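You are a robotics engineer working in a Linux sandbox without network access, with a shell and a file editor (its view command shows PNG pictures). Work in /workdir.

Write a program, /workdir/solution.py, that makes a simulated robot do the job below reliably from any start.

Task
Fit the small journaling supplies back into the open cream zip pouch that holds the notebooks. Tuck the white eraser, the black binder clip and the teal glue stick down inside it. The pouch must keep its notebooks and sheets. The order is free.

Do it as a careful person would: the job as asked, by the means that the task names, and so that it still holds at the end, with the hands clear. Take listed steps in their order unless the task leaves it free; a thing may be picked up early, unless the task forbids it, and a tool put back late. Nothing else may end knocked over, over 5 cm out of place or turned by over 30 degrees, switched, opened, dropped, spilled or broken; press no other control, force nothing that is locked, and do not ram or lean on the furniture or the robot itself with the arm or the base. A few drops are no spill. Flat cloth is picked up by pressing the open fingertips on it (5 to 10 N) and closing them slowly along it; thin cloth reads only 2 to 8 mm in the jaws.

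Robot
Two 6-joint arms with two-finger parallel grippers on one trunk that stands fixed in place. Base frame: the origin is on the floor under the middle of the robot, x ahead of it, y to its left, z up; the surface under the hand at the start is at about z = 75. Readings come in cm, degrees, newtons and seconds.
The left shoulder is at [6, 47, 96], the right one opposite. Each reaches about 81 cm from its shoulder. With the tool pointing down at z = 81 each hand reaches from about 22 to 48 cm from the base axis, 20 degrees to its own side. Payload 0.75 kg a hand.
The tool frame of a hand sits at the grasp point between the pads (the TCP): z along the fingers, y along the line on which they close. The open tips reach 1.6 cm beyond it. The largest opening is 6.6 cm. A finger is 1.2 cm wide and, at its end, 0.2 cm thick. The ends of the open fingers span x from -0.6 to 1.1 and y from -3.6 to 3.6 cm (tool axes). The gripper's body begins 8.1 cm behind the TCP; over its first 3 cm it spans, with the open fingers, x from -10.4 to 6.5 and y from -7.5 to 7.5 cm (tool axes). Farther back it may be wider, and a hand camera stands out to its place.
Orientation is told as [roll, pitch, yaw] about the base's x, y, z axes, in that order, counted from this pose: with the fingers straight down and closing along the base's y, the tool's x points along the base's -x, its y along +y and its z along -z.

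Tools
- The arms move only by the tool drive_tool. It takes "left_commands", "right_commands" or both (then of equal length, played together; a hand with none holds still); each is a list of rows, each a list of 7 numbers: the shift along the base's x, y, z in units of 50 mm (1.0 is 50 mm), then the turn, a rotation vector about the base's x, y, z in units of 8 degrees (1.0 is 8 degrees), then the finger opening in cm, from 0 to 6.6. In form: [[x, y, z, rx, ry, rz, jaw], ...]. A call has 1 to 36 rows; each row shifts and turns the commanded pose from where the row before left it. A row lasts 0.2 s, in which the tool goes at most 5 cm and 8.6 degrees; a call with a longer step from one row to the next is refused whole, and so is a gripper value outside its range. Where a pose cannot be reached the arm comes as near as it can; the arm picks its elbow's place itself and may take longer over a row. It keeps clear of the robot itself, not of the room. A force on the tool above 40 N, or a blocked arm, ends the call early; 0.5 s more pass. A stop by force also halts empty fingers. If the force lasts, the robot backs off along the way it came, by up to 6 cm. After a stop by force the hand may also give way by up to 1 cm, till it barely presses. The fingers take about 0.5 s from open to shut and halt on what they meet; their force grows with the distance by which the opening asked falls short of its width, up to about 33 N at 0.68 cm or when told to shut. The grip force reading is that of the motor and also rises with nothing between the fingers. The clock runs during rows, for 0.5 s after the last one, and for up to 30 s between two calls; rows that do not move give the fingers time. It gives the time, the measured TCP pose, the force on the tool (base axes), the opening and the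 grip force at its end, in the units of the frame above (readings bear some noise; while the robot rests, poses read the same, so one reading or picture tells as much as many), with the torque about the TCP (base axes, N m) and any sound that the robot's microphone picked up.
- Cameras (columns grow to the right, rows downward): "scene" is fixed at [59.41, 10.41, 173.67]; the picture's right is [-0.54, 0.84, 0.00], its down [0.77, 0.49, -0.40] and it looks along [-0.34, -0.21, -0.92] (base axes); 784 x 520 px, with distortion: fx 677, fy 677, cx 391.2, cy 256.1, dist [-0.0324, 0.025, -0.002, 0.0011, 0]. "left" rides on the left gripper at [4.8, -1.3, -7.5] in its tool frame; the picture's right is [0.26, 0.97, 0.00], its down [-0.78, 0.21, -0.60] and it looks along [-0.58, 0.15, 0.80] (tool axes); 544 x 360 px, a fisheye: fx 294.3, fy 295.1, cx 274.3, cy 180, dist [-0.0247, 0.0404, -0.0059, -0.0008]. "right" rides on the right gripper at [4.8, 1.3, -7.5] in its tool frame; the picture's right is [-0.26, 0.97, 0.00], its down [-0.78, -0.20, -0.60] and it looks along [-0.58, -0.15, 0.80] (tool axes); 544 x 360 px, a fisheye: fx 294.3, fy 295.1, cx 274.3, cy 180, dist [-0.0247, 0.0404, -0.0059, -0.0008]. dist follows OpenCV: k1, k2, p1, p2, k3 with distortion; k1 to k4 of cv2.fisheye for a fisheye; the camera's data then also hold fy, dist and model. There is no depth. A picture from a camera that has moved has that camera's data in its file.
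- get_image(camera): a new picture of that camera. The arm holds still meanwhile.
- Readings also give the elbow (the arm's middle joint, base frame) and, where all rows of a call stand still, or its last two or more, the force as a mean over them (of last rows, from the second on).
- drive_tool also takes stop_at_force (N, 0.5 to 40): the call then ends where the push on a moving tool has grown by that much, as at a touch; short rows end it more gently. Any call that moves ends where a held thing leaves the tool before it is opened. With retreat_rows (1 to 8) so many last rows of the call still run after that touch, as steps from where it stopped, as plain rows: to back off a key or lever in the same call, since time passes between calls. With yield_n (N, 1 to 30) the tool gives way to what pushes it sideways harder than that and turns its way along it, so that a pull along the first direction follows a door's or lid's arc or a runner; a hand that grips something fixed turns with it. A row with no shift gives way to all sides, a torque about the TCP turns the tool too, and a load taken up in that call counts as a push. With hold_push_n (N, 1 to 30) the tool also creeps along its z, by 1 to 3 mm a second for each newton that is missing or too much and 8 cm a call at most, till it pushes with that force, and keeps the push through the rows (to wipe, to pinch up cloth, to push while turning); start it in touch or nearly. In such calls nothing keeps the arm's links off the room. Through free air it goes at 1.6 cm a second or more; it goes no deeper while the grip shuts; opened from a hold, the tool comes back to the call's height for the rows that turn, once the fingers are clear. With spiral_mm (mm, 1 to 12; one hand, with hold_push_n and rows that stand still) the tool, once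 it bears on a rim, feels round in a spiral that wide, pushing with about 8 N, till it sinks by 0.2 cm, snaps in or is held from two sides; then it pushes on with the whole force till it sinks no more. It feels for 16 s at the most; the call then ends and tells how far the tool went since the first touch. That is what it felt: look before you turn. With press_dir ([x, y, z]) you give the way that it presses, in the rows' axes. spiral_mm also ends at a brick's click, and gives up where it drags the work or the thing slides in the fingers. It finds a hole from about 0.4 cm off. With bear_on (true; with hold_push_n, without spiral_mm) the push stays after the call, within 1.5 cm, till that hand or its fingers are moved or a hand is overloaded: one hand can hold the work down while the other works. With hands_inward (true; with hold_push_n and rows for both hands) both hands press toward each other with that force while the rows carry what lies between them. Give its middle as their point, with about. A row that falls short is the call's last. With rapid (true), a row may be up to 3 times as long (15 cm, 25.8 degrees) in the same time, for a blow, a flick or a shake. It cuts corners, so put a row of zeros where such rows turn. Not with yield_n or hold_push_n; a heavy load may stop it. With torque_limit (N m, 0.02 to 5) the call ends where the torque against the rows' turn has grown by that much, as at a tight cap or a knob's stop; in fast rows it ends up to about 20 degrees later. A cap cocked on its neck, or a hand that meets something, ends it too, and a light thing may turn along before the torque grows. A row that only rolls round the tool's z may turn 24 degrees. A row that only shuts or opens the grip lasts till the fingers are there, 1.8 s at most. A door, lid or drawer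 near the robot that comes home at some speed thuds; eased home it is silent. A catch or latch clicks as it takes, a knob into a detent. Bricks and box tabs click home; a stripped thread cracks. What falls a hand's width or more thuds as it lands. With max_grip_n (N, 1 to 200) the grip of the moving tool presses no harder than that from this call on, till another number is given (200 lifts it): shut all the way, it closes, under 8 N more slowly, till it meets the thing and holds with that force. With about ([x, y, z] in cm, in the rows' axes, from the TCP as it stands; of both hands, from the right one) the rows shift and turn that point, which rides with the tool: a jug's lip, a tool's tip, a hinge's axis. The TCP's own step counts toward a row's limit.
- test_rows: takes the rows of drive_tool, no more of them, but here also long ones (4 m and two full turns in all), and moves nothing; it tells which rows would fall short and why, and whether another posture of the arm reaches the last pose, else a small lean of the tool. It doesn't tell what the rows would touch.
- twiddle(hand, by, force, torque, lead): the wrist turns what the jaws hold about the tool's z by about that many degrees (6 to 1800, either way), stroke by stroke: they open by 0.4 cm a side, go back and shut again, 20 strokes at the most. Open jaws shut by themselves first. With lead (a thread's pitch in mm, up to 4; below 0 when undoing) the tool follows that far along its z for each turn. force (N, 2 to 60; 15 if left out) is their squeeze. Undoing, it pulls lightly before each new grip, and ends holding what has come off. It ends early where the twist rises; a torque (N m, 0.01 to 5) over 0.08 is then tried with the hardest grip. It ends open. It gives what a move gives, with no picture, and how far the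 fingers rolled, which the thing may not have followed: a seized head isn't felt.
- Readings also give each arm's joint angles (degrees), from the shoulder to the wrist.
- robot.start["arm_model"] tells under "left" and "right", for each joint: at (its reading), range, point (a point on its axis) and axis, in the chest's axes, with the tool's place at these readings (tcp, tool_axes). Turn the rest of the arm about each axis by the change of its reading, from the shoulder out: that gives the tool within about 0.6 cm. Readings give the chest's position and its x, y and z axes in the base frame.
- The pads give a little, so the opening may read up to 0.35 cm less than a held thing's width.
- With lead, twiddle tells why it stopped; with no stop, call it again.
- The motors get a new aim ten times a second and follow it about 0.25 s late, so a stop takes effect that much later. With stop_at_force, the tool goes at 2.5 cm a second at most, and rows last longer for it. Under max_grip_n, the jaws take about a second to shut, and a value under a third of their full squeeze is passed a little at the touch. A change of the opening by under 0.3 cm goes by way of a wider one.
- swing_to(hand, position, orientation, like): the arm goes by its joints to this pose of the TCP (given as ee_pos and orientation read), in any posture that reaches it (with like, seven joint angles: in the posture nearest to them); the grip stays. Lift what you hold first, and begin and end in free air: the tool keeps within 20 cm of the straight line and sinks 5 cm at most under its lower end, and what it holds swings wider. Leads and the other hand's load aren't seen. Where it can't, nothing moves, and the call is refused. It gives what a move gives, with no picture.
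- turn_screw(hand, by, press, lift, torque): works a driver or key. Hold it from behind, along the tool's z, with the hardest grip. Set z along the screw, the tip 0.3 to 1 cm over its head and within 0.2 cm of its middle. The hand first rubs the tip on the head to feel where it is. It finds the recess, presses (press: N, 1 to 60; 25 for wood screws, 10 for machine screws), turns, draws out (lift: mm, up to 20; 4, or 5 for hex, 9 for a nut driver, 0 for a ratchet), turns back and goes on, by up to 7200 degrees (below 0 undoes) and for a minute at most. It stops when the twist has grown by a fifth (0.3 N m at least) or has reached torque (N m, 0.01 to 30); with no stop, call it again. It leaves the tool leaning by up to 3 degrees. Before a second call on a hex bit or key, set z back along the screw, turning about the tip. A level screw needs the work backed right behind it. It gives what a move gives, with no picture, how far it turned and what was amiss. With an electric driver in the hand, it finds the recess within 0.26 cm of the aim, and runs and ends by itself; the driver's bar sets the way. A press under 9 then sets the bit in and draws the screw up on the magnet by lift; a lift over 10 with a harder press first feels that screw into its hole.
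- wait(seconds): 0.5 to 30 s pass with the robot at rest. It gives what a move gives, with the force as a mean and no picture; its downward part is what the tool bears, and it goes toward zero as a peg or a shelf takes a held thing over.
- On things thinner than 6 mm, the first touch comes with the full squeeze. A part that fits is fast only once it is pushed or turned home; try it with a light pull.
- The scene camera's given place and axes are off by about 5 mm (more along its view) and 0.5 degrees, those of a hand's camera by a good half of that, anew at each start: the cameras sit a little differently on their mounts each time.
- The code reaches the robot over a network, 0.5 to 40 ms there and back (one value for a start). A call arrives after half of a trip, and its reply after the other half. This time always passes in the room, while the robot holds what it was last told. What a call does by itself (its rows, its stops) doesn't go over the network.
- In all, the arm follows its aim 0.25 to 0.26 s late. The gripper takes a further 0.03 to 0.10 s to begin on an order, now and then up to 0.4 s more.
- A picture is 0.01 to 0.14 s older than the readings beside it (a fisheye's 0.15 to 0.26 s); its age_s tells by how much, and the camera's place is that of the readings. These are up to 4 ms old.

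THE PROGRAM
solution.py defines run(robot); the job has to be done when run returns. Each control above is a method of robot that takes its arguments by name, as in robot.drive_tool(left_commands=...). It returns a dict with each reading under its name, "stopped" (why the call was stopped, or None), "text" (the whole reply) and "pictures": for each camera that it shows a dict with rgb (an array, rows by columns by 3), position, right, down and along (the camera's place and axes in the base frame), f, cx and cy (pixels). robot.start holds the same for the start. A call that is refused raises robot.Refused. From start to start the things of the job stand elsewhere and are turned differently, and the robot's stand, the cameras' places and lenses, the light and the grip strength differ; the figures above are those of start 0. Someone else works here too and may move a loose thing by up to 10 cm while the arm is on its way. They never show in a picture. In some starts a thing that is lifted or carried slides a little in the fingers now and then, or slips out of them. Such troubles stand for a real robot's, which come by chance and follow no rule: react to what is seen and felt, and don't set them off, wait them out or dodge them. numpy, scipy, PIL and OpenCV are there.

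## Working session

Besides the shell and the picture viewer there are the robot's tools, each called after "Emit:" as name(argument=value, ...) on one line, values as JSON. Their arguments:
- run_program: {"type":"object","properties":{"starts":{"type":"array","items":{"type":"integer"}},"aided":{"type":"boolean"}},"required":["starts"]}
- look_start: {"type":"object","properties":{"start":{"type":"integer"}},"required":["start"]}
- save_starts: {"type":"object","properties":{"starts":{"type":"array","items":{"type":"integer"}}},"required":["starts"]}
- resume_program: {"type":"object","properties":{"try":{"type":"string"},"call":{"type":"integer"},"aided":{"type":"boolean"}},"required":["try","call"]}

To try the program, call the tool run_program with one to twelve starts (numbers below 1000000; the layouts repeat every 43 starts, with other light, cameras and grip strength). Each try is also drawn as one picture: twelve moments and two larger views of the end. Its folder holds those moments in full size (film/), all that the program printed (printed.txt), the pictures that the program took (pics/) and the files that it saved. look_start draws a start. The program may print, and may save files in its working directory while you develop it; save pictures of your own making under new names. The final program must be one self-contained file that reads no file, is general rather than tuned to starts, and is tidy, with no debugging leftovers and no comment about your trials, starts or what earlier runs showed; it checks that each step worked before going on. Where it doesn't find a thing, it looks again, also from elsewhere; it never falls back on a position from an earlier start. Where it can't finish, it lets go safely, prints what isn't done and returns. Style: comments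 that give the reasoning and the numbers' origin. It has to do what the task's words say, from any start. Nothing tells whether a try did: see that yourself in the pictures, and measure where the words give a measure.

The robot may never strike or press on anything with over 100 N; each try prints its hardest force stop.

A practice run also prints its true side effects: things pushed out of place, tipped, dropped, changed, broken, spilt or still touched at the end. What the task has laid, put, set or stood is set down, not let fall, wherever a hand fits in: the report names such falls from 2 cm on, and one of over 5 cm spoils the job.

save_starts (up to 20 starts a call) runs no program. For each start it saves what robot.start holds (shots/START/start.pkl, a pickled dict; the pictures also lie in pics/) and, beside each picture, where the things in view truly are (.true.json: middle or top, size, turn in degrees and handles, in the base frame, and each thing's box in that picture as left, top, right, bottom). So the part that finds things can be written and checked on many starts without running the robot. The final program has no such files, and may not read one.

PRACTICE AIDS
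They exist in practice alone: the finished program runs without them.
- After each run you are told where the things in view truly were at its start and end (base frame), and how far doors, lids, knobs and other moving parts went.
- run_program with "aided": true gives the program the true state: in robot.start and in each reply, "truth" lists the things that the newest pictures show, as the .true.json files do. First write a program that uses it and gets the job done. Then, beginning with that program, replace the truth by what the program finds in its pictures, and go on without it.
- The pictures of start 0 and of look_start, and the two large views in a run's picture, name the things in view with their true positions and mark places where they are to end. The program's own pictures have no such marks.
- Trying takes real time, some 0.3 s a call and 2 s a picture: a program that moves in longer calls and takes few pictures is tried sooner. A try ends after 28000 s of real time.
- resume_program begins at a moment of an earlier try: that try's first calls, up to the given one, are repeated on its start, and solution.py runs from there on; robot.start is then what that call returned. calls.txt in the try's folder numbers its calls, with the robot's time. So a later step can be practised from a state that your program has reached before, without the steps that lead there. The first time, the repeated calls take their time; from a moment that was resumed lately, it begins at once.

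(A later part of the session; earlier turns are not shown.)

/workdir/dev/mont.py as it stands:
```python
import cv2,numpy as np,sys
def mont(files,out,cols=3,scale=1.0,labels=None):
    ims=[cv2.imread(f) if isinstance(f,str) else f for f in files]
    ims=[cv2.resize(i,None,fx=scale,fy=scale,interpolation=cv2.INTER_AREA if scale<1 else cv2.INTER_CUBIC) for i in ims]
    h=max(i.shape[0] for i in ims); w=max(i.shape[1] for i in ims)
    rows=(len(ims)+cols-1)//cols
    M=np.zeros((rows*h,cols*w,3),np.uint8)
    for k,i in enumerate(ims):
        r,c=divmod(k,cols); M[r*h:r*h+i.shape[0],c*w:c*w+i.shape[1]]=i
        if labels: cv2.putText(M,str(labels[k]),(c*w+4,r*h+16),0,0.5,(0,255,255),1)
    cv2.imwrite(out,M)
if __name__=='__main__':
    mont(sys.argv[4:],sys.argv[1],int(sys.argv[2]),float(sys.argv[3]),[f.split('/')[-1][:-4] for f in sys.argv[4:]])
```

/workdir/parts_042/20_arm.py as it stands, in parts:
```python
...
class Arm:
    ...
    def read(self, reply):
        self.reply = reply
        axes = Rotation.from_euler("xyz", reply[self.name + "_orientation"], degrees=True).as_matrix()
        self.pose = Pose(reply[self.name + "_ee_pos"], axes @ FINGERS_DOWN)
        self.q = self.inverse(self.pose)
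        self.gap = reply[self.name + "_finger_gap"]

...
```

Emit:
run_program(starts=[196,203,204,205,206,207,208,209,210,211,212,213])

```text
start 196: the program ran to its end; ended at 382 s after 313 calls; force stops 0; side effects: none; picture: runs/042_start196/film.png
truly, at the start (base frame, cm): glue stick middle [35.7, 8.4, 79.8], turned 36.0 degrees; canvas zip pouch middle [62.1, -5.5, 80.8]; eraser middle [32.3, 1.4, 75.6], turned -104.0 degrees; binder clip middle [44.1, -11.7, 75.8], turned 9.0 degrees; sticker sheet middle [61.3, -7.9, 80.7], its own corners [[55.5, -7.3, 75.1], [67.0, -8.9, 75.1], [67.1, -8.5, 86.2], [55.6, -7.0, 86.2]], 10% lying open; sticker sheet middle [61.3, -7.8, 80.5], its own corners [[55.2, -7.1, 75.1], [67.3, -8.7, 75.1], [67.4, -8.5, 85.9], [55.3, -6.9, 85.9]], 10% lying open; pen middle [51.0, -32.1, 76.0], turned -142.0 degrees; kraft card middle [61.6, -8.2, 80.7], its own corners [[57.2, -7.8, 75.1], [66.1, -8.9, 75.1], [66.1, -8.5, 86.3], [57.2, -7.4, 86.3]], 12% lying open; pink sticker book cover middle [54.4, -28.4, 75.5], turned to -0.0 degrees (shut 0.0, open 180.0); pink sticker book middle [54.3, -28.3, 75.2], turned -45.0 degrees; grey notebook middle [62.0, -7.0, 80.2], turned 83.0 degrees; grey notebook cover middle [62.2, -6.2, 80.3], turned to -0.0 degrees (shut 0.0, open 180.0); mesh pen pouch middle [53.2, -33.5, 76.5]; yellow notebook middle [62.7, -5.6, 80.8], turned 82.0 degrees; yellow notebook cover middle [62.8, -4.9, 80.7], turned to 0.0 degrees (shut 0.0, open 180.0); brush pen middle [53.7, -32.7, 76.1], turned 43.0 degrees
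truly, at the end (base frame, cm): glue stick middle [53.9, -4.9, 80.8], turned 78.0 degrees; canvas zip pouch middle [62.0, -5.9, 80.6]; eraser middle [63.8, -8.7, 79.8], turned 162.0 degrees; binder clip middle [58.8, -8.4, 77.8], turned 173.0 degrees
truly, parts that move: pink sticker book cover turns from 0 (shut) to 180 (open) degrees: -0 at the start, -0 to -0 on the way, -0 at the end; grey notebook cover turns from 0 (shut) to 180 (open) degrees: -0 at the start, -0 to -0 on the way, -0 at the end; yellow notebook cover turns from 0 (shut) to 180 (open) degrees: 0 at the start, 0 to 0.9 on the way, -0 at the end; black sticker album cover turns from 0 (shut) to 180 (open) degrees: -0 at the start, -0 to -0 on the way, -0 at the end; white memo book cover turns from 0 (shut) to 180 (open) degrees: -0 at the start, -0 to -0 on the way, -0 at the end; zip pull turns from 0 (shut) to 25 (open) degrees: -5.5 at the start, -5.5 to 25 on the way, 25 at the end; key ring turns from 0 (shut) to 120 (open) degrees: -3.5 at the start, -28.8 to -2.4 on the way, -27.5 at the end; lobster clasp turns from 0 (shut) to 110 (open) degrees: -1.4 at the start, -19.2 to -1.4 on the way, -16.3 at the end
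All three are in the pouch.

start 203: the program ran to its end; ended at 537 s after 400 calls; force stops 0; side effects: none; picture: runs/042_start203/film.png
truly, at the start (base frame, cm): glue stick middle [45.3, 9.8, 79.8], turned 69.0 degrees; canvas zip pouch middle [57.1, -5.5, 80.8]; eraser middle [43.3, -8.3, 75.6], turned -151.0 degrees; binder clip middle [34.3, -27.1, 75.8], turned 114.0 degrees; pen middle [46.0, -32.1, 76.0], turned -142.0 degrees; mesh pen pouch middle [48.2, -33.5, 76.5]; pink sticker book cover middle [49.4, -28.4, 75.5], turned to -0.0 degrees (shut 0.0, open 180.0); brush pen middle [48.7, -32.7, 76.1], turned 43.0 degrees; pink sticker book middle [49.3, -28.3, 75.2], turned -45.0 degrees; highlighter middle [50.9, -33.7, 76.5], turned 43.0 degrees; pen middle [51.2, -36.0, 76.1], turned -137.0 degrees; sticker sheet middle [56.3, -7.9, 80.7], its own corners [[50.5, -7.3, 75.1], [62.0, -8.9, 75.1], [62.1, -8.5, 86.2], [50.6, -7.0, 86.2]], 10% lying open; kraft card middle [56.6, -8.2, 80.7], its own corners [[52.2, -7.8, 75.1], [61.1, -8.9, 75.1], [61.1, -8.5, 86.3], [52.2, -7.4, 86.3]], 12% lying open; sticker sheet middle [56.3, -7.8, 80.5], its own corners [[50.2, -7.1, 75.1], [62.3, -8.7, 75.1], [62.4, -8.5, 85.9], [50.3, -6.9, 85.9]], 10% lying open; page flag dispenser middle [54.4, -33.3, 75.3], turned -45.0 degrees; grey notebook middle [57.0, -7.0, 80.2], turned 83.0 degrees
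truly, at the end (base frame, cm): glue stick middle [48.8, -4.5, 80.9], turned 78.0 degrees; canvas zip pouch middle [56.9, -5.7, 80.6]; eraser middle [61.4, -8.8, 77.9], turned -7.0 degrees; binder clip middle [56.1, -8.7, 78.4], turned 172.0 degrees
truly, parts that move: pink sticker book cover turns from 0 (shut) to 180 (open) degrees: -0 at the start, -0 to -0 on the way, -0 at the end; black sticker album cover turns from 0 (shut) to 180 (open) degrees: -0 at the start, -0 to -0 on the way, -0 at the end; white memo book cover turns from 0 (shut) to 180 (open) degrees: -0 at the start, -0 to -0 on the way, -0 at the end; yellow notebook cover turns from 0 (shut) to 180 (open) degrees: 0 at the start, 0 to 0 on the way, -0 at the end; grey notebook cover turns from 0 (shut) to 180 (open) degrees: -0 at the start, -0 to -0 on the way, -0 at the end; zip pull turns from 0 (shut) to 25 (open) degrees: -5.5 at the start, -5.5 to 25 on the way, 24.8 at the end; black journal cover turns from 0 (shut) to 180 (open) degrees: 1 at the start, 1 to 1 on the way, 1 at the end; key ring turns from 0 (shut) to 120 (open) degrees: -3.4 at the start, -27.4 to -3.4 on the way, -25.1 at the end
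glue stick: it slipped out of the fingers
glue stick: it slipped out of the fingers
All three are in the pouch.

start 204: the program ran to its end; ended at 371 s after 296 calls; force stops 0; side effects: none; picture: runs/042_start204/film.png
truly, at the start (base frame, cm): glue stick middle [44.9, -1.5, 79.8], turned -78.0 degrees; canvas zip pouch middle [67.1, -5.5, 80.8]; eraser middle [46.0, -8.8, 75.6], turned -175.0 degrees; binder clip middle [31.2, -23.1, 75.8], turned 178.0 degrees; pen middle [56.0, -32.1, 76.0], turned -142.0 degrees; mesh pen pouch middle [58.2, -33.5, 76.5]; pink sticker book cover middle [59.4, -28.4, 75.5], turned to -0.0 degrees (shut 0.0, open 180.0); brush pen middle [58.7, -32.7, 76.1], turned 43.0 degrees; pink sticker book middle [59.3, -28.3, 75.2], turned -45.0 degrees; highlighter middle [60.9, -33.7, 76.5], turned 43.0 degrees; pen middle [61.2, -36.0, 76.1], turned -137.0 degrees; sticker sheet middle [66.3, -7.9, 80.7], its own corners [[60.5, -7.3, 75.1], [72.0, -8.9, 75.1], [72.1, -8.5, 86.2], [60.6, -7.0, 86.2]], 10% lying open; kraft card middle [66.6, -8.2, 80.7], its own corners [[62.2, -7.8, 75.1], [71.1, -8.9, 75.1], [71.1, -8.5, 86.3], [62.2, -7.4, 86.3]], 12% lying open; page flag dispenser middle [64.4, -33.3, 75.3], turned -45.0 degrees; grey notebook middle [67.0, -7.0, 80.2], turned 83.0 degrees; grey notebook cover middle [67.2, -6.2, 80.3], turned to -0.0 degrees (shut 0.0, open 180.0)
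truly, at the end (base frame, cm): glue stick middle [58.7, -5.2, 80.9], turned 30.0 degrees; canvas zip pouch middle [66.7, -6.1, 80.5]; eraser middle [65.9, -8.2, 78.9], turned 171.0 degrees
truly, parts that move: pink sticker book cover turns from 0 (shut) to 180 (open) degrees: -0 at the start, -0 to -0 on the way, -0 at the end; grey notebook cover turns from 0 (shut) to 180 (open) degrees: -0 at the start, -0 to -0 on the way, -0 at the end; white memo book cover turns from 0 (shut) to 180 (open) degrees: -0 at the start, -0 to -0 on the way, -0 at the end; black sticker album cover turns from 0 (shut) to 180 (open) degrees: -0 at the start, -0 to -0 on the way, -0 at the end; yellow notebook cover turns from 0 (shut) to 180 (open) degrees: 0 at the start, 0 to 0 on the way, -0 at the end; zip pull turns from 0 (shut) to 25 (open) degrees: -5.5 at the start, -5.5 to 25 on the way, 25 at the end; lobster clasp turns from 0 (shut) to 110 (open) degrees: -1.4 at the start, -16.8 to -1.4 on the way, -16.8 at the end; key ring turns from 0 (shut) to 120 (open) degrees: -3.5 at the start, -47.6 to -3.5 on the way, -32.4 at the end
All three are in the pouch.

start 205: the program ran to its end; ended at 429 s after 329 calls; force stops 0; side effects: none; picture: runs/042_start205/film.png
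truly, at the start (base frame, cm): glue stick middle [49.3, 8.5, 79.8], turned -167.0 degrees; canvas zip pouch middle [67.1, -15.5, 80.8]; eraser middle [32.5, -3.9, 75.6], turned -86.0 degrees; binder clip middle [30.6, -16.7, 75.8], turned -89.0 degrees
truly, at the end (base frame, cm): glue stick middle [59.0, -14.9, 80.8], turned -178.0 degrees; canvas zip pouch middle [67.0, -16.0, 80.5]; eraser middle [67.0, -18.7, 79.1], turned -97.0 degrees; binder clip middle [61.9, -18.0, 77.2], turned 175.0 degrees
truly, parts that move: black sticker album cover turns from 0 (shut) to 180 (open) degrees: -0 at the start, -0 to -0 on the way, -0 at the end; white memo book cover turns from 0 (shut) to 180 (open) degrees: -0 at the start, -0 to -0 on the way, -0 at the end; yellow notebook cover turns from 0 (shut) to 180 (open) degrees: 0 at the start, 0 to 0 on the way, -0 at the end; grey notebook cover turns from 0 (shut) to 180 (open) degrees: -0 at the start, -0 to -0 on the way, -0 at the end; zip pull turns from 0 (shut) to 25 (open) degrees: -5.5 at the start, -5.5 to 25 on the way, 25 at the end; key ring turns from 0 (shut) to 120 (open) degrees: -3.5 at the start, -30.1 to -3.5 on the way, -30.1 at the end; lobster clasp turns from 0 (shut) to 110 (open) degrees: -1.4 at the start, -24.9 to -1.4 on the way, -24.9 at the end; pink sticker book cover turns from 0 (shut) to 180 (open) degrees: -0 at the start, -0 to -0 on the way, -0 at the end
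All three are in the pouch.

start 206: the program ran to its end; ended at 519 s after 414 calls; force stops 0; side effects: none; picture: runs/042_start206/film.png
truly, at the start (base frame, cm): glue stick middle [39.8, 21.0, 79.8], turned 19.0 degrees; canvas zip pouch middle [57.1, -5.5, 80.8]; eraser middle [37.2, 14.0, 75.6], turned 176.0 degrees; binder clip middle [24.5, -17.0, 75.8], turned 147.0 degrees; white memo book cover middle [58.0, -3.3, 80.4], turned to -0.0 degrees (shut 0.0, open 180.0); black sticker album cover middle [57.9, -2.8, 80.0], turned to -0.0 degrees (shut 0.0, open 180.0); white memo book middle [57.9, -3.9, 80.3], turned -90.0 degrees; yellow notebook cover middle [57.8, -4.9, 80.7], turned to 0.0 degrees (shut 0.0, open 180.0); sticker sheet middle [56.3, -7.9, 80.7], its own corners [[50.5, -7.3, 75.1], [62.0, -8.9, 75.1], [62.1, -8.5, 86.2], [50.6, -7.0, 86.2]], 10% lying open; yellow notebook middle [57.7, -5.6, 80.8], turned 82.0 degrees; sticker sheet middle [56.3, -7.8, 80.5], its own corners [[50.2, -7.1, 75.1], [62.3, -8.7, 75.1], [62.4, -8.5, 85.9], [50.3, -6.9, 85.9]], 10% lying open; kraft card middle [56.6, -8.2, 80.7], its own corners [[52.2, -7.8, 75.1], [61.1, -8.9, 75.1], [61.1, -8.5, 86.3], [52.2, -7.4, 86.3]], 12% lying open; grey notebook middle [57.0, -7.0, 80.2], turned 83.0 degrees; pouch zip slider middle [66.3, -6.4, 87.5], turned 168.0 degrees; pen middle [46.0, -32.1, 76.0], turned -142.0 degrees; zip pull middle [65.9, -7.8, 87.7], turned to -5.5 degrees (shut 0.0, open 25.0)
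truly, at the end (base frame, cm): glue stick middle [49.3, -4.6, 80.7], turned -48.0 degrees; canvas zip pouch middle [57.3, -5.9, 80.5]; eraser middle [59.1, -9.5, 78.5], turned -97.0 degrees; binder clip middle [56.0, -8.4, 79.1], turned 172.0 degrees
truly, parts that move: white memo book cover turns from 0 (shut) to 180 (open) degrees: -0 at the start, -0 to -0 on the way, -0 at the end; black sticker album cover turns from 0 (shut) to 180 (open) degrees: -0 at the start, -0 to -0 on the way, -0 at the end; yellow notebook cover turns from 0 (shut) to 180 (open) degrees: 0 at the start, 0 to 0 on the way, -0 at the end; zip pull turns from 0 (shut) to 25 (open) degrees: -5.5 at the start, -5.5 to 25 on the way, 24.1 at the end; pink sticker book cover turns from 0 (shut) to 180 (open) degrees: -0 at the start, -0 to -0 on the way, -0 at the end; lobster clasp turns from 0 (shut) to 110 (open) degrees: -1.4 at the start, -20 to -1.4 on the way, -14 at the end; key ring turns from 0 (shut) to 120 (open) degrees: -3.5 at the start, -26.9 to -2.5 on the way, -23.2 at the end; acrylic charm turns from 0 (shut) to 120 (open) degrees: -80.3 at the start, -99.5 to -79.9 on the way, -93 at the end
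eraser: it is no longer where it was
All three are in the pouch.

start 207: the program ran to its end; ended at 364 s after 300 calls; force stops 0; side effects: none; picture: runs/042_start207/film.png
truly, at the start (base frame, cm): glue stick middle [35.6, 26.0, 79.8], turned 131.0 degrees; canvas zip pouch middle [58.4, 36.5, 80.8]; eraser middle [29.8, 5.7, 75.6], turned -100.0 degrees; binder clip middle [47.2, 9.2, 75.8], turned -132.0 degrees; white memo book cover middle [57.5, 38.6, 80.4], turned to -0.0 degrees (shut 0.0, open 180.0); yellow notebook cover middle [58.5, 37.4, 80.7], turned to 0.0 degrees (shut 0.0, open 180.0); black sticker album cover middle [57.1, 39.0, 80.0], turned to -0.0 degrees (shut 0.0, open 180.0); white memo book middle [57.9, 38.1, 80.3], turned -45.0 degrees; black sticker album middle [57.2, 38.8, 79.9], turned -52.0 degrees; sticker sheet middle [59.6, 34.2, 80.7], its own corners [[55.0, 30.5, 75.1], [64.3, 37.5, 75.1], [64.0, 37.9, 86.2], [54.8, 30.8, 86.2]], 10% lying open; sticker sheet middle [59.5, 34.3, 80.5], its own corners [[54.7, 30.5, 75.1], [64.4, 37.9, 75.1], [64.2, 38.1, 85.9], [54.5, 30.7, 85.9]], 10% lying open; grey notebook cover middle [58.9, 36.0, 80.3], turned to -0.0 degrees (shut 0.0, open 180.0); yellow notebook middle [58.9, 36.9, 80.8], turned 127.0 degrees; kraft card middle [60.0, 34.3, 80.7], its own corners [[56.6, 31.3, 75.1], [63.6, 36.9, 75.1], [63.4, 37.2, 86.3], [56.3, 31.7, 86.3]], 12% lying open; grey notebook middle [59.4, 35.4, 80.2], turned 128.0 degrees; pouch zip slider middle [65.6, 42.3, 87.5], turned -147.0 degrees
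truly, at the end (base frame, cm): glue stick middle [51.6, 31.7, 80.7], turned 141.0 degrees; canvas zip pouch middle [58.3, 36.5, 80.6]; eraser middle [63.9, 37.5, 77.2], turned -142.0 degrees; binder clip middle [59.3, 34.1, 77.4], turned 34.0 degrees
truly, parts that move: white memo book cover turns from 0 (shut) to 180 (open) degrees: -0 at the start, -0 to -0 on the way, -0 at the end; yellow notebook cover turns from 0 (shut) to 180 (open) degrees: 0 at the start, 0 to 0 on the way, -0 at the end; black sticker album cover turns from 0 (shut) to 180 (open) degrees: -0 at the start, -0 to -0 on the way, -0 at the end; grey notebook cover turns from 0 (shut) to 180 (open) degrees: -0 at the start, -0 to -0 on the way, -0 at the end; zip pull turns from 0 (shut) to 25 (open) degrees: -5.5 at the start, -5.5 to 25 on the way, 25 at the end; key ring turns from 0 (shut) to 120 (open) degrees: -3.5 at the start, -29 to -3.5 on the way, -26.9 at the end; pink sticker book cover turns from 0 (shut) to 180 (open) degrees: -0 at the start, -0 to -0 on the way, -0 at the end; lobster clasp turns from 0 (shut) to 110 (open) degrees: -16.7 at the start, -18.3 to -9.2 on the way, -9.2 at the end
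All three are in the pouch.

start 208: the program ran to its end; ended at 386 s after 320 calls; force stops 0; side effects: none; picture: runs/042_start208/film.png
truly, at the start (base frame, cm): glue stick middle [47.5, 27.8, 79.8], turned -164.0 degrees; canvas zip pouch middle [62.1, 4.5, 80.8]; eraser middle [39.5, 15.0, 75.6], turned -111.0 degrees; binder clip middle [27.5, -4.5, 75.8], turned 172.0 degrees; pen middle [51.0, -22.1, 76.0], turned -142.0 degrees; sticker sheet middle [61.3, 2.0, 80.7], its own corners [[55.5, 2.7, 75.1], [67.0, 1.1, 75.1], [67.1, 1.5, 86.2], [55.6, 3.0, 86.2]], 10% lying open; pink sticker book cover middle [54.4, -18.4, 75.5], turned to -0.0 degrees (shut 0.0, open 180.0); sticker sheet middle [61.3, 2.2, 80.5], its own corners [[55.2, 2.9, 75.1], [67.3, 1.3, 75.1], [67.4, 1.5, 85.9], [55.3, 3.1, 85.9]], 10% lying open; kraft card middle [61.6, 1.8, 80.7], its own corners [[57.2, 2.2, 75.1], [66.1, 1.1, 75.1], [66.1, 1.5, 86.3], [57.2, 2.6, 86.3]], 12% lying open; pink sticker book middle [54.3, -18.3, 75.2], turned -45.0 degrees; mesh pen pouch middle [53.2, -23.5, 76.5]; brush pen middle [53.7, -22.7, 76.1], turned 43.0 degrees; grey notebook middle [62.0, 3.0, 80.2], turned 83.0 degrees; grey notebook cover middle [62.2, 3.8, 80.3], turned to -0.0 degrees (shut 0.0, open 180.0); yellow notebook middle [62.7, 4.4, 80.8], turned 82.0 degrees; yellow notebook cover middle [62.8, 5.1, 80.7], turned to 0.0 degrees (shut 0.0, open 180.0)
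truly, at the end (base frame, cm): glue stick middle [53.8, 5.5, 80.8], turned 117.0 degrees; canvas zip pouch middle [61.9, 4.4, 80.6]; eraser middle [59.3, 2.3, 76.2], turned -8.0 degrees; binder clip middle [57.1, 2.9, 80.1], turned -5.0 degrees
truly, parts that move: pink sticker book cover turns from 0 (shut) to 180 (open) degrees: -0 at the start, -0 to -0 on the way, -0 at the end; grey notebook cover turns from 0 (shut) to 180 (open) degrees: -0 at the start, -0 to -0 on the way, -0 at the end; yellow notebook cover turns from 0 (shut) to 180 (open) degrees: 0 at the start, 0 to 0 on the way, -0 at the end; black sticker album cover turns from 0 (shut) to 180 (open) degrees: -0 at the start, -0 to -0 on the way, -0 at the end; white memo book cover turns from 0 (shut) to 180 (open) degrees: -0 at the start, -0 to -0 on the way, -0 at the end; zip pull turns from 0 (shut) to 25 (open) degrees: -5.5 at the start, -5.5 to 25 on the way, 25 at the end; key ring turns from 0 (shut) to 120 (open) degrees: -3.5 at the start, -27.8 to -2.4 on the way, -24.7 at the end; lobster clasp turns from 0 (shut) to 110 (open) degrees: -15.4 at the start, -15.4 to -15.4 on the way, -15.4 at the end
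All three are in the pouch.

start 209: the program ran to its end; ended at 399 s after 325 calls; force stops 0; side effects: none; picture: runs/042_start209/film.png
truly, at the start (base frame, cm): glue stick middle [57.6, 13.2, 79.8], turned -160.0 degrees; canvas zip pouch middle [62.1, -5.5, 80.8]; eraser middle [39.5, -1.3, 75.6], turned -93.0 degrees; binder clip middle [38.2, -23.4, 75.8], turned -36.0 degrees; index card middle [44.8, 61.0, 75.0], its own corners [[41.1, 66.2, 75.0], [41.1, 55.7, 75.0], [48.5, 55.7, 75.0], [48.5, 66.2, 75.0]], 100% lying open; sketch pad middle [56.0, 64.0, 75.4], turned -90.0 degrees; pen middle [51.0, -32.1, 76.0], turned -142.0 degrees; pink sticker book cover middle [54.4, -28.4, 75.5], turned to -0.0 degrees (shut 0.0, open 180.0); sticker sheet middle [61.3, -7.9, 80.7], its own corners [[55.5, -7.3, 75.1], [67.0, -8.9, 75.1], [67.1, -8.5, 86.2], [55.6, -7.0, 86.2]], 10% lying open; pink sticker book middle [54.3, -28.3, 75.2], turned -45.0 degrees; sticker sheet middle [61.3, -7.8, 80.5], its own corners [[55.2, -7.1, 75.1], [67.3, -8.7, 75.1], [67.4, -8.5, 85.9], [55.3, -6.9, 85.9]], 10% lying open; kraft card middle [61.6, -8.2, 80.7], its own corners [[57.2, -7.8, 75.1], [66.1, -8.9, 75.1], [66.1, -8.5, 86.3], [57.2, -7.4, 86.3]], 12% lying open; mesh pen pouch middle [53.2, -33.5, 76.5]; brush pen middle [53.7, -32.7, 76.1], turned 43.0 degrees; grey notebook middle [62.0, -7.0, 80.2], turned 83.0 degrees; grey notebook cover middle [62.2, -6.2, 80.3], turned to -0.0 degrees (shut 0.0, open 180.0)
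truly, at the end (base frame, cm): glue stick middle [54.1, -4.8, 80.9], turned 137.0 degrees; canvas zip pouch middle [62.2, -5.9, 80.6]; eraser middle [66.2, -9.0, 77.7], turned -9.0 degrees
truly, parts that move: pink sticker book cover turns from 0 (shut) to 180 (open) degrees: -0 at the start, -0 to -0 on the way, -0 at the end; grey notebook cover turns from 0 (shut) to 180 (open) degrees: -0 at the start, -0 to -0 on the way, -0 at the end; yellow notebook cover turns from 0 (shut) to 180 (open) degrees: 0 at the start, 0 to 0.1 on the way, -0 at the end; black journal cover turns from 0 (shut) to 180 (open) degrees: 1 at the start, 1 to 1 on the way, 1 at the end; zip pull turns from 0 (shut) to 25 (open) degrees: -5.5 at the start, -5.5 to 25 on the way, 25 at the end; key ring turns from 0 (shut) to 120 (open) degrees: -3.5 at the start, -34.3 to -2.3 on the way, -22.6 at the end; lobster clasp turns from 0 (shut) to 110 (open) degrees: -1.4 at the start, -26.6 to -1.4 on the way, -16.3 at the end; acrylic charm turns from 0 (shut) to 120 (open) degrees: -6.6 at the start, -6.6 to -6.6 on the way, -6.6 at the end
All three are in the pouch.

start 210: the program ran to its end; ended at 460 s after 348 calls; force stops 0; side effects: none; picture: runs/042_start210/film.png
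truly, at the start (base frame, cm): glue stick middle [46.1, 30.2, 79.8], turned -106.0 degrees; canvas zip pouch middle [67.1, -5.5, 80.8]; eraser middle [47.2, 13.6, 75.6], turned -5.0 degrees; binder clip middle [30.9, -9.1, 75.8], turned 9.0 degrees
truly, at the end (base frame, cm): glue stick middle [59.4, -4.7, 80.8], turned -175.0 degrees; canvas zip pouch middle [67.5, -5.9, 80.6]; eraser middle [65.8, -8.2, 76.8], turned -8.0 degrees; binder clip middle [61.9, -8.3, 80.6], turned 170.0 degrees
truly, parts that move: black sticker album cover turns from 0 (shut) to 180 (open) degrees: -0 at the start, -0 to -0 on the way, -0 at the end; white memo book cover turns from 0 (shut) to 180 (open) degrees: -0 at the start, -0 to -0 on the way, -0 at the end; yellow notebook cover turns from 0 (shut) to 180 (open) degrees: 0 at the start, 0 to 0 on the way, -0 at the end; grey notebook cover turns from 0 (shut) to 180 (open) degrees: -0 at the start, -0 to -0 on the way, -0 at the end; zip pull turns from 0 (shut) to 25 (open) degrees: -5.5 at the start, -5.5 to 25 on the way, 25 at the end; key ring turns from 0 (shut) to 120 (open) degrees: -3.5 at the start, -33.3 to -3.1 on the way, -22.9 at the end; lobster clasp turns from 0 (shut) to 110 (open) degrees: -1.4 at the start, -25.9 to -1.4 on the way, -19.4 at the end; pink sticker book cover turns from 0 (shut) to 180 (open) degrees: -0 at the start, -0 to -0 on the way, -0 at the end
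All three are in the pouch.

start 211: the program ran to its end; ended at 435 s after 342 calls; force stops 0; side effects: none; picture: runs/042_start211/film.png
truly, at the start (base frame, cm): glue stick middle [43.3, 26.3, 79.8], turned -136.0 degrees; canvas zip pouch middle [62.1, -0.5, 80.8]; eraser middle [39.8, 4.2, 75.6], turned -177.0 degrees; binder clip middle [45.2, -7.6, 75.8], turned 86.0 degrees; pen middle [51.0, -27.1, 76.0], turned -142.0 degrees; sticker sheet middle [61.3, -3.0, 80.7], its own corners [[55.5, -2.3, 75.1], [67.0, -3.9, 75.1], [67.1, -3.5, 86.2], [55.6, -2.0, 86.2]], 10% lying open; sticker sheet middle [61.3, -2.8, 80.5], its own corners [[55.2, -2.1, 75.1], [67.3, -3.7, 75.1], [67.4, -3.5, 85.9], [55.3, -1.9, 85.9]], 10% lying open; kraft card middle [61.6, -3.2, 80.7], its own corners [[57.2, -2.8, 75.1], [66.1, -3.9, 75.1], [66.1, -3.5, 86.3], [57.2, -2.4, 86.3]], 12% lying open; pink sticker book cover middle [54.4, -23.4, 75.5], turned to -0.0 degrees (shut 0.0, open 180.0); pink sticker book middle [54.3, -23.3, 75.2], turned -45.0 degrees; grey notebook middle [62.0, -2.0, 80.2], turned 83.0 degrees; grey notebook cover middle [62.2, -1.2, 80.3], turned to -0.0 degrees (shut 0.0, open 180.0); mesh pen pouch middle [53.2, -28.5, 76.5]; brush pen middle [53.7, -27.7, 76.1], turned 43.0 degrees; yellow notebook middle [62.7, -0.6, 80.8], turned 82.0 degrees; yellow notebook cover middle [62.8, 0.1, 80.7], turned to 0.0 degrees (shut 0.0, open 180.0)
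truly, at the end (base frame, cm): glue stick middle [53.8, 0.0, 81.1], turned 166.0 degrees; canvas zip pouch middle [61.9, -0.9, 80.6]; eraser middle [63.9, -3.6, 78.5], turned -10.0 degrees; binder clip middle [59.9, -3.6, 77.7], turned 174.0 degrees
truly, parts that move: pink sticker book cover turns from 0 (shut) to 180 (open) degrees: -0 at the start, -0 to -0 on the way, -0 at the end; grey notebook cover turns from 0 (shut) to 180 (open) degrees: -0 at the start, -0 to -0 on the way, -0 at the end; yellow notebook cover turns from 0 (shut) to 180 (open) degrees: 0 at the start, 0 to 0 on the way, -0 at the end; black sticker album cover turns from 0 (shut) to 180 (open) degrees: -0 at the start, -0 to -0 on the way, -0 at the end; white memo book cover turns from 0 (shut) to 180 (open) degrees: -0 at the start, -0 to -0 on the way, -0 at the end; zip pull turns from 0 (shut) to 25 (open) degrees: -5.5 at the start, -5.5 to 25 on the way, 25 at the end; key ring turns from 0 (shut) to 120 (open) degrees: -3.5 at the start, -28.3 to -3 on the way, -28.3 at the end; lobster clasp turns from 0 (shut) to 110 (open) degrees: -16 at the start, -16 to -14.8 on the way, -14.8 at the end
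All three are in the pouch.

start 212: the program ran to its end; ended at 445 s after 334 calls; force stops 0; side effects: none; picture: runs/042_start212/film.png
truly, at the start (base frame, cm): glue stick middle [23.6, 10.3, 79.8], turned 41.0 degrees; canvas zip pouch middle [67.1, -5.5, 80.8]; eraser middle [34.0, 3.1, 75.6], turned -118.0 degrees; binder clip middle [34.2, -25.4, 75.8], turned 65.0 degrees; pen middle [56.0, -32.1, 76.0], turned -142.0 degrees; mesh pen pouch middle [58.2, -33.5, 76.5]; pink sticker book cover middle [59.4, -28.4, 75.5], turned to -0.0 degrees (shut 0.0, open 180.0); brush pen middle [58.7, -32.7, 76.1], turned 43.0 degrees; pink sticker book middle [59.3, -28.3, 75.2], turned -45.0 degrees; highlighter middle [60.9, -33.7, 76.5], turned 43.0 degrees; pen middle [61.2, -36.0, 76.1], turned -137.0 degrees; sticker sheet middle [66.3, -8.0, 80.7], its own corners [[60.5, -7.3, 75.1], [72.0, -8.9, 75.1], [72.1, -8.5, 86.2], [60.6, -7.0, 86.2]], 10% lying open; kraft card middle [66.6, -8.2, 80.7], its own corners [[62.2, -7.8, 75.1], [71.1, -8.9, 75.1], [71.1, -8.5, 86.3], [62.2, -7.4, 86.3]], 12% lying open; sticker sheet middle [66.3, -7.8, 80.5], its own corners [[60.2, -7.1, 75.1], [72.3, -8.7, 75.1], [72.4, -8.5, 85.9], [60.3, -6.9, 85.9]], 10% lying open; page flag dispenser middle [64.4, -33.3, 75.3], turned -45.0 degrees; grey notebook middle [67.0, -7.0, 80.2], turned 83.0 degrees
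truly, at the end (base frame, cm): glue stick middle [59.1, -4.6, 80.8], turned -22.0 degrees; canvas zip pouch middle [67.2, -6.0, 80.6]; eraser middle [65.4, -8.1, 76.8], turned 171.0 degrees
truly, parts that move: pink sticker book cover turns from 0 (shut) to 180 (open) degrees: -0 at the start, -0 to -0 on the way, -0 at the end; black sticker album cover turns from 0 (shut) to 180 (open) degrees: -0 at the start, -0 to -0 on the way, -0 at the end; white memo book cover turns from 0 (shut) to 180 (open) degrees: -0 at the start, -0 to -0 on the way, -0 at the end; grey notebook cover turns from 0 (shut) to 180 (open) degrees: -0 at the start, -0 to -0 on the way, -0 at the end; yellow notebook cover turns from 0 (shut) to 180 (open) degrees: 0 at the start, 0 to 0.1 on the way, -0 at the end; zip pull turns from 0 (shut) to 25 (open) degrees: -5.5 at the start, -5.6 to 25 on the way, 25 at the end; lobster clasp turns from 0 (shut) to 110 (open) degrees: -1.4 at the start, -21.7 to -1.4 on the way, -15.6 at the end; key ring turns from 0 (shut) to 120 (open) degrees: -3.5 at the start, -32.3 to -3.5 on the way, -30.6 at the end
eraser: it is no longer where it was
All three are in the pouch.

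start 213: the program ran to its end; ended at 552 s after 414 calls; force stops 0; side effects: none; picture: runs/042_start213/film.png
truly, at the start (base frame, cm): glue stick middle [24.1, 27.8, 79.8], turned 51.0 degrees; canvas zip pouch middle [40.8, 47.1, 80.8]; eraser middle [23.9, 10.9, 75.6], turned -172.0 degrees; binder clip middle [53.0, 0.1, 75.8], turned -4.0 degrees; zip pull middle [48.6, 51.6, 87.7], turned to -5.5 degrees (shut 0.0, open 25.0); key ring middle [49.4, 50.5, 86.8], turned to -3.5 degrees (shut 0.0, open 120.0); yellow notebook cover middle [40.8, 48.0, 80.7], turned to 0.0 degrees (shut 0.0, open 180.0); white memo book cover middle [39.8, 49.2, 80.4], turned to -0.0 degrees (shut 0.0, open 180.0); white memo book middle [40.2, 48.7, 80.3], turned -45.0 degrees; sticker sheet middle [41.9, 44.8, 80.7], its own corners [[37.4, 41.1, 75.1], [46.6, 48.2, 75.1], [46.4, 48.5, 86.2], [37.1, 41.5, 86.2]], 10% lying open; yellow notebook middle [41.3, 47.5, 80.8], turned 127.0 degrees; sticker sheet middle [41.8, 44.9, 80.5], its own corners [[37.0, 41.1, 75.1], [46.7, 48.5, 75.1], [46.5, 48.7, 85.9], [36.9, 41.3, 85.9]], 10% lying open; kraft card middle [42.3, 44.9, 80.7], its own corners [[38.9, 42.0, 75.1], [46.0, 47.5, 75.1], [45.7, 47.9, 86.3], [38.6, 42.3, 86.3]], 12% lying open; grey notebook cover middle [41.2, 46.7, 80.3], turned to -0.0 degrees (shut 0.0, open 180.0); black sticker album middle [39.6, 49.4, 79.9], turned -52.0 degrees; grey notebook middle [41.8, 46.0, 80.2], turned 128.0 degrees
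truly, at the end (base frame, cm): glue stick middle [34.6, 42.5, 80.8], turned -78.0 degrees; canvas zip pouch middle [41.2, 47.2, 80.6]
truly, parts that move: zip pull turns from 0 (shut) to 25 (open) degrees: -5.5 at the start, -5.5 to 25 on the way, 25 at the end; key ring turns from 0 (shut) to 120 (open) degrees: -3.5 at the start, -30 to -2 on the way, -14.5 at the end; yellow notebook cover turns from 0 (shut) to 180 (open) degrees: 0 at the start, 0 to 0 on the way, -0 at the end; white memo book cover turns from 0 (shut) to 180 (open) degrees: -0 at the start, -0 to -0 on the way, -0 at the end; grey notebook cover turns from 0 (shut) to 180 (open) degrees: -0 at the start, -0 to -0 on the way, -0 at the end; pink sticker book cover turns from 0 (shut) to 180 (open) degrees: -0 at the start, -0 to -0 on the way, -0 at the end; black sticker album cover turns from 0 (shut) to 180 (open) degrees: -0 at the start, -0 to -0 on the way, -0 at the end; lobster clasp turns from 0 (shut) to 110 (open) degrees: -1.4 at the start, -27.2 to -1.4 on the way, -9.6 at the end
eraser: it is no longer where it was
All three are in the pouch.
```

```bash
cd /workdir && cat /tmp/ends.py && python /tmp/ends.py 042 && cmp solution.py solution_042.py && echo same
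```

```text
exec(open('/workdir/dev/lib.py').read())
ims=[];zs=[]
for d in sorted(glob.glob(f'/workdir/runs/{sys.argv[1]}_*')):
    f=sorted(glob.glob(d+'/pics/*_scene.png'))[-1]; P=Picture(shot(f[:-4]))
    s=search(P,POUCH_SHAPE,POUCH_REST,2,3000)[0]; a,b=P.pixels(s.pose.origin-3*UP)
    k=0.62
    im=cv2.warpAffine(np.uint8(P.rgb[...,::-1]),np.array([[k,0,a-180*k],[0,k,b-180*k]]),(360,360),flags=cv2.INTER_CUBIC|cv2.WARP_INVERSE_MAP)
    cv2.putText(im,d.split('/')[-1],(3,15),0,.5,(0,255,255)); ims.append(im)
show(ims,4)
same
```

View /workdir/view/m.png

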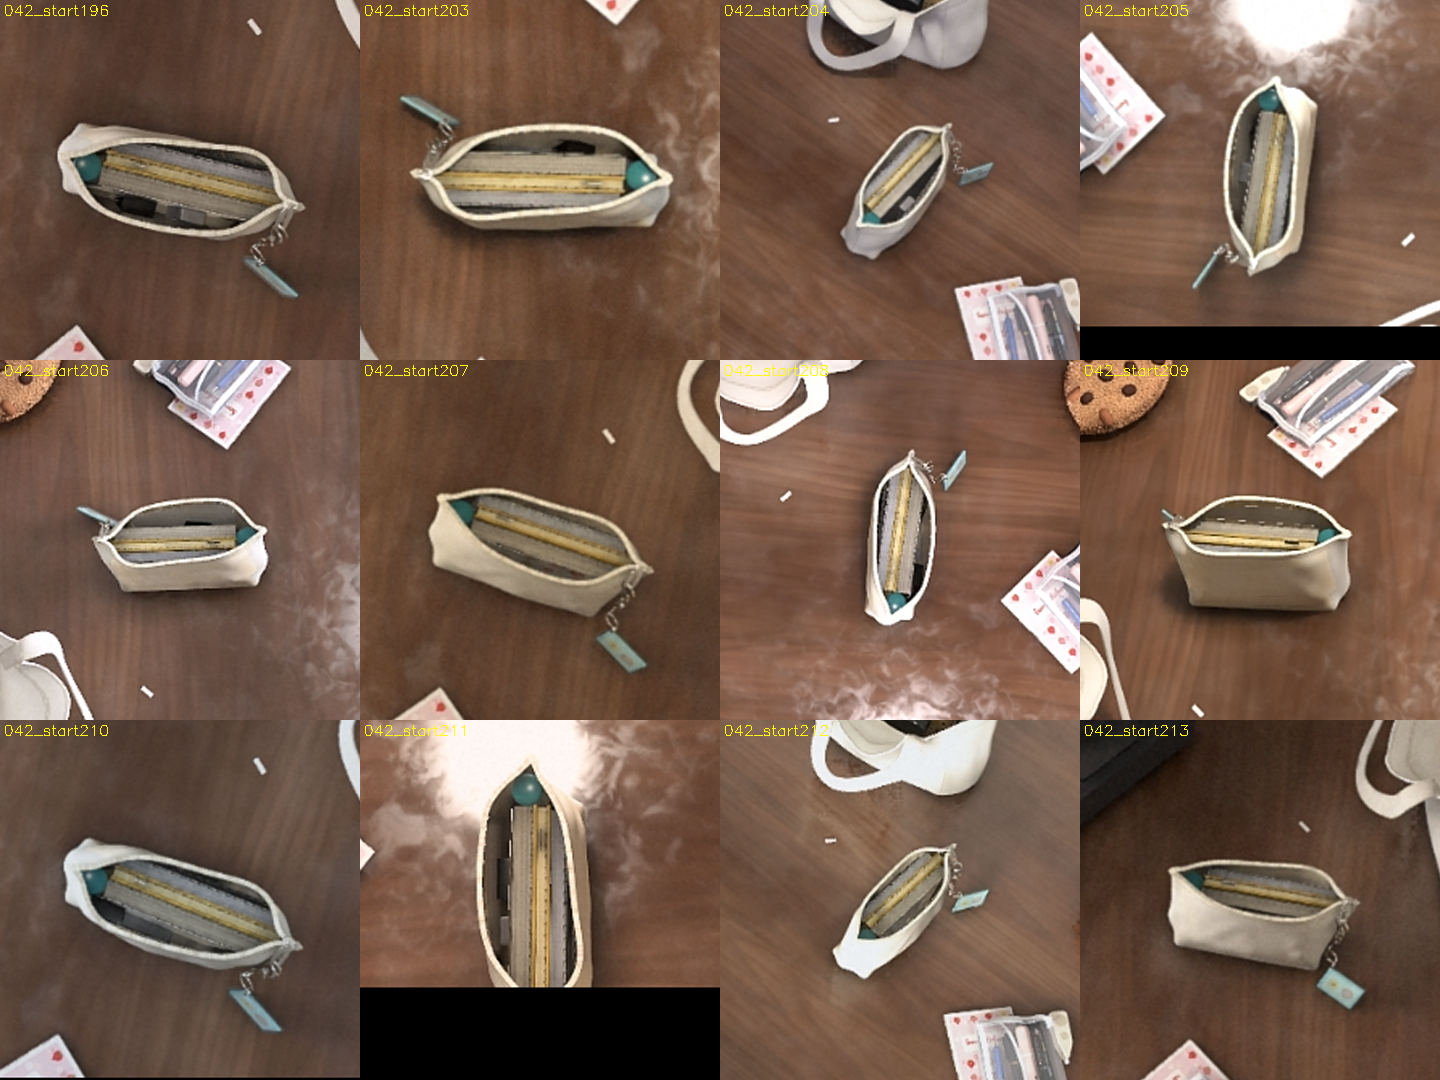

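```bash
cd /workdir && python - <<'EOF'
exec(open('/workdir/dev/lib.py').read())
ims=[]
for s in (204,209,212,213):
    fs=sorted(glob.glob(f'/workdir/runs/042_start{s}/pics/*.png'),key=lambda f:int(f.split('/')[-1].split('_')[0]))
    hand=[f for f in fs if 'scene' not in f]
    for f in (hand[-2],hand[-1],[f for f in fs if 'scene' in f][-1]):
        im=cv2.resize(cv2.imread(f),(544,360),interpolation=cv2.INTER_AREA)
        cv2.putText(im,f'{s} '+f.split('/')[-1],(3,15),0,.5,(0,255,255)); ims.append(im)
cv2.imwrite('/workdir/view/hidden.png',np.vstack([np.hstack(ims[i:i+3]) for i in range(0,12,3)]))
EOF
```

```text
(no output)
```

View /workdir/view/hidden.png

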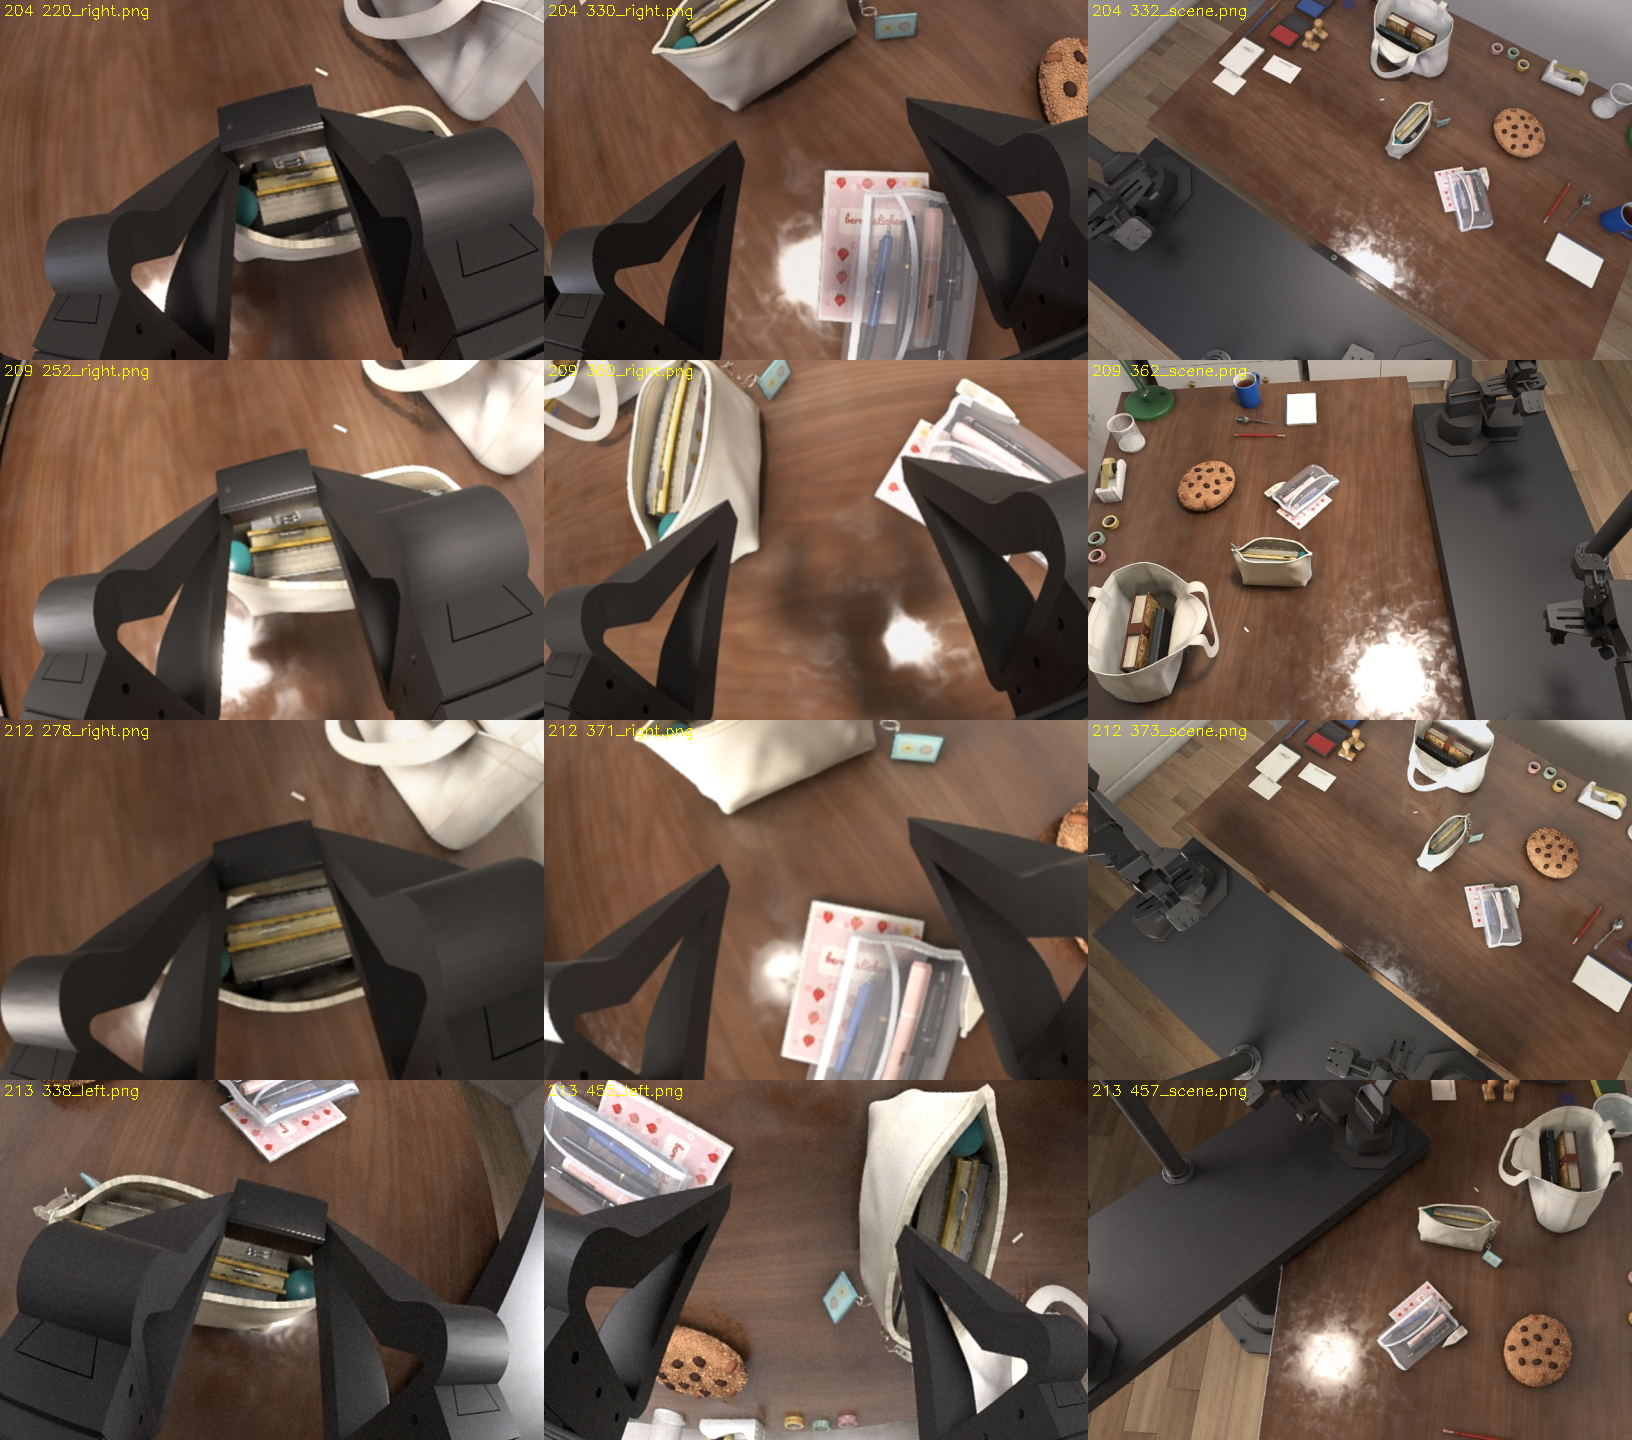

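```bash
cd /workdir && cmp solution.py runs/042_start213/solution.py && echo "same as last run"; grep -nEi "truth|pickle|open\(|trial|debug|practice|start [0-9]|earlier run|log\(" solution.py; grep -n "^import\|^from\|print(" solution.py; head -20 solution.py; wc -l solution.py
```

```text
same as last run
174:            self.layers[blur] = np.log(smooth + 12), edges
7:from contextlib import suppress
8:from copy import copy
9:from itertools import chain, product
11:import cv2
12:import numpy as np
13:from scipy.linalg import block_diag
14:from scipy.spatial import ConvexHull
15:from scipy.spatial.transform import Rotation
1340:                print(f"{supply.name}: {trouble}")
1360:    print(f"Not in the pouch: {names}." if names else "All three are in the pouch.")
"""Tuck the glue stick, the eraser and the binder clip into the open zip pouch.

Things are found by fitting their outlines to the pictures: roughly with the scene camera, then
closely with a hand's camera. Each is taken by one end, turned to hang foot down, led through the
pouch's mouth and let down into a gap beside the notebooks. The arms are soft and their readings
are some degrees off, so the last centimetres go by the hand's own camera and by touch."""
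from contextlib import suppress
from copy import copy
from itertools import chain, product

import cv2
import numpy as np
from scipy.linalg import block_diag
from scipy.spatial import ConvexHull
from scipy.spatial.transform import Rotation

# ---------------------------------------------------------------- geometry (cm, degrees)

AHEAD, LEFT, UP = np.eye(3)
FINGERS_DOWN = np.diag([-1.0, 1.0, -1.0])    # the tool's axes at orientation [0, 0, 0]
1360 solution.py
```

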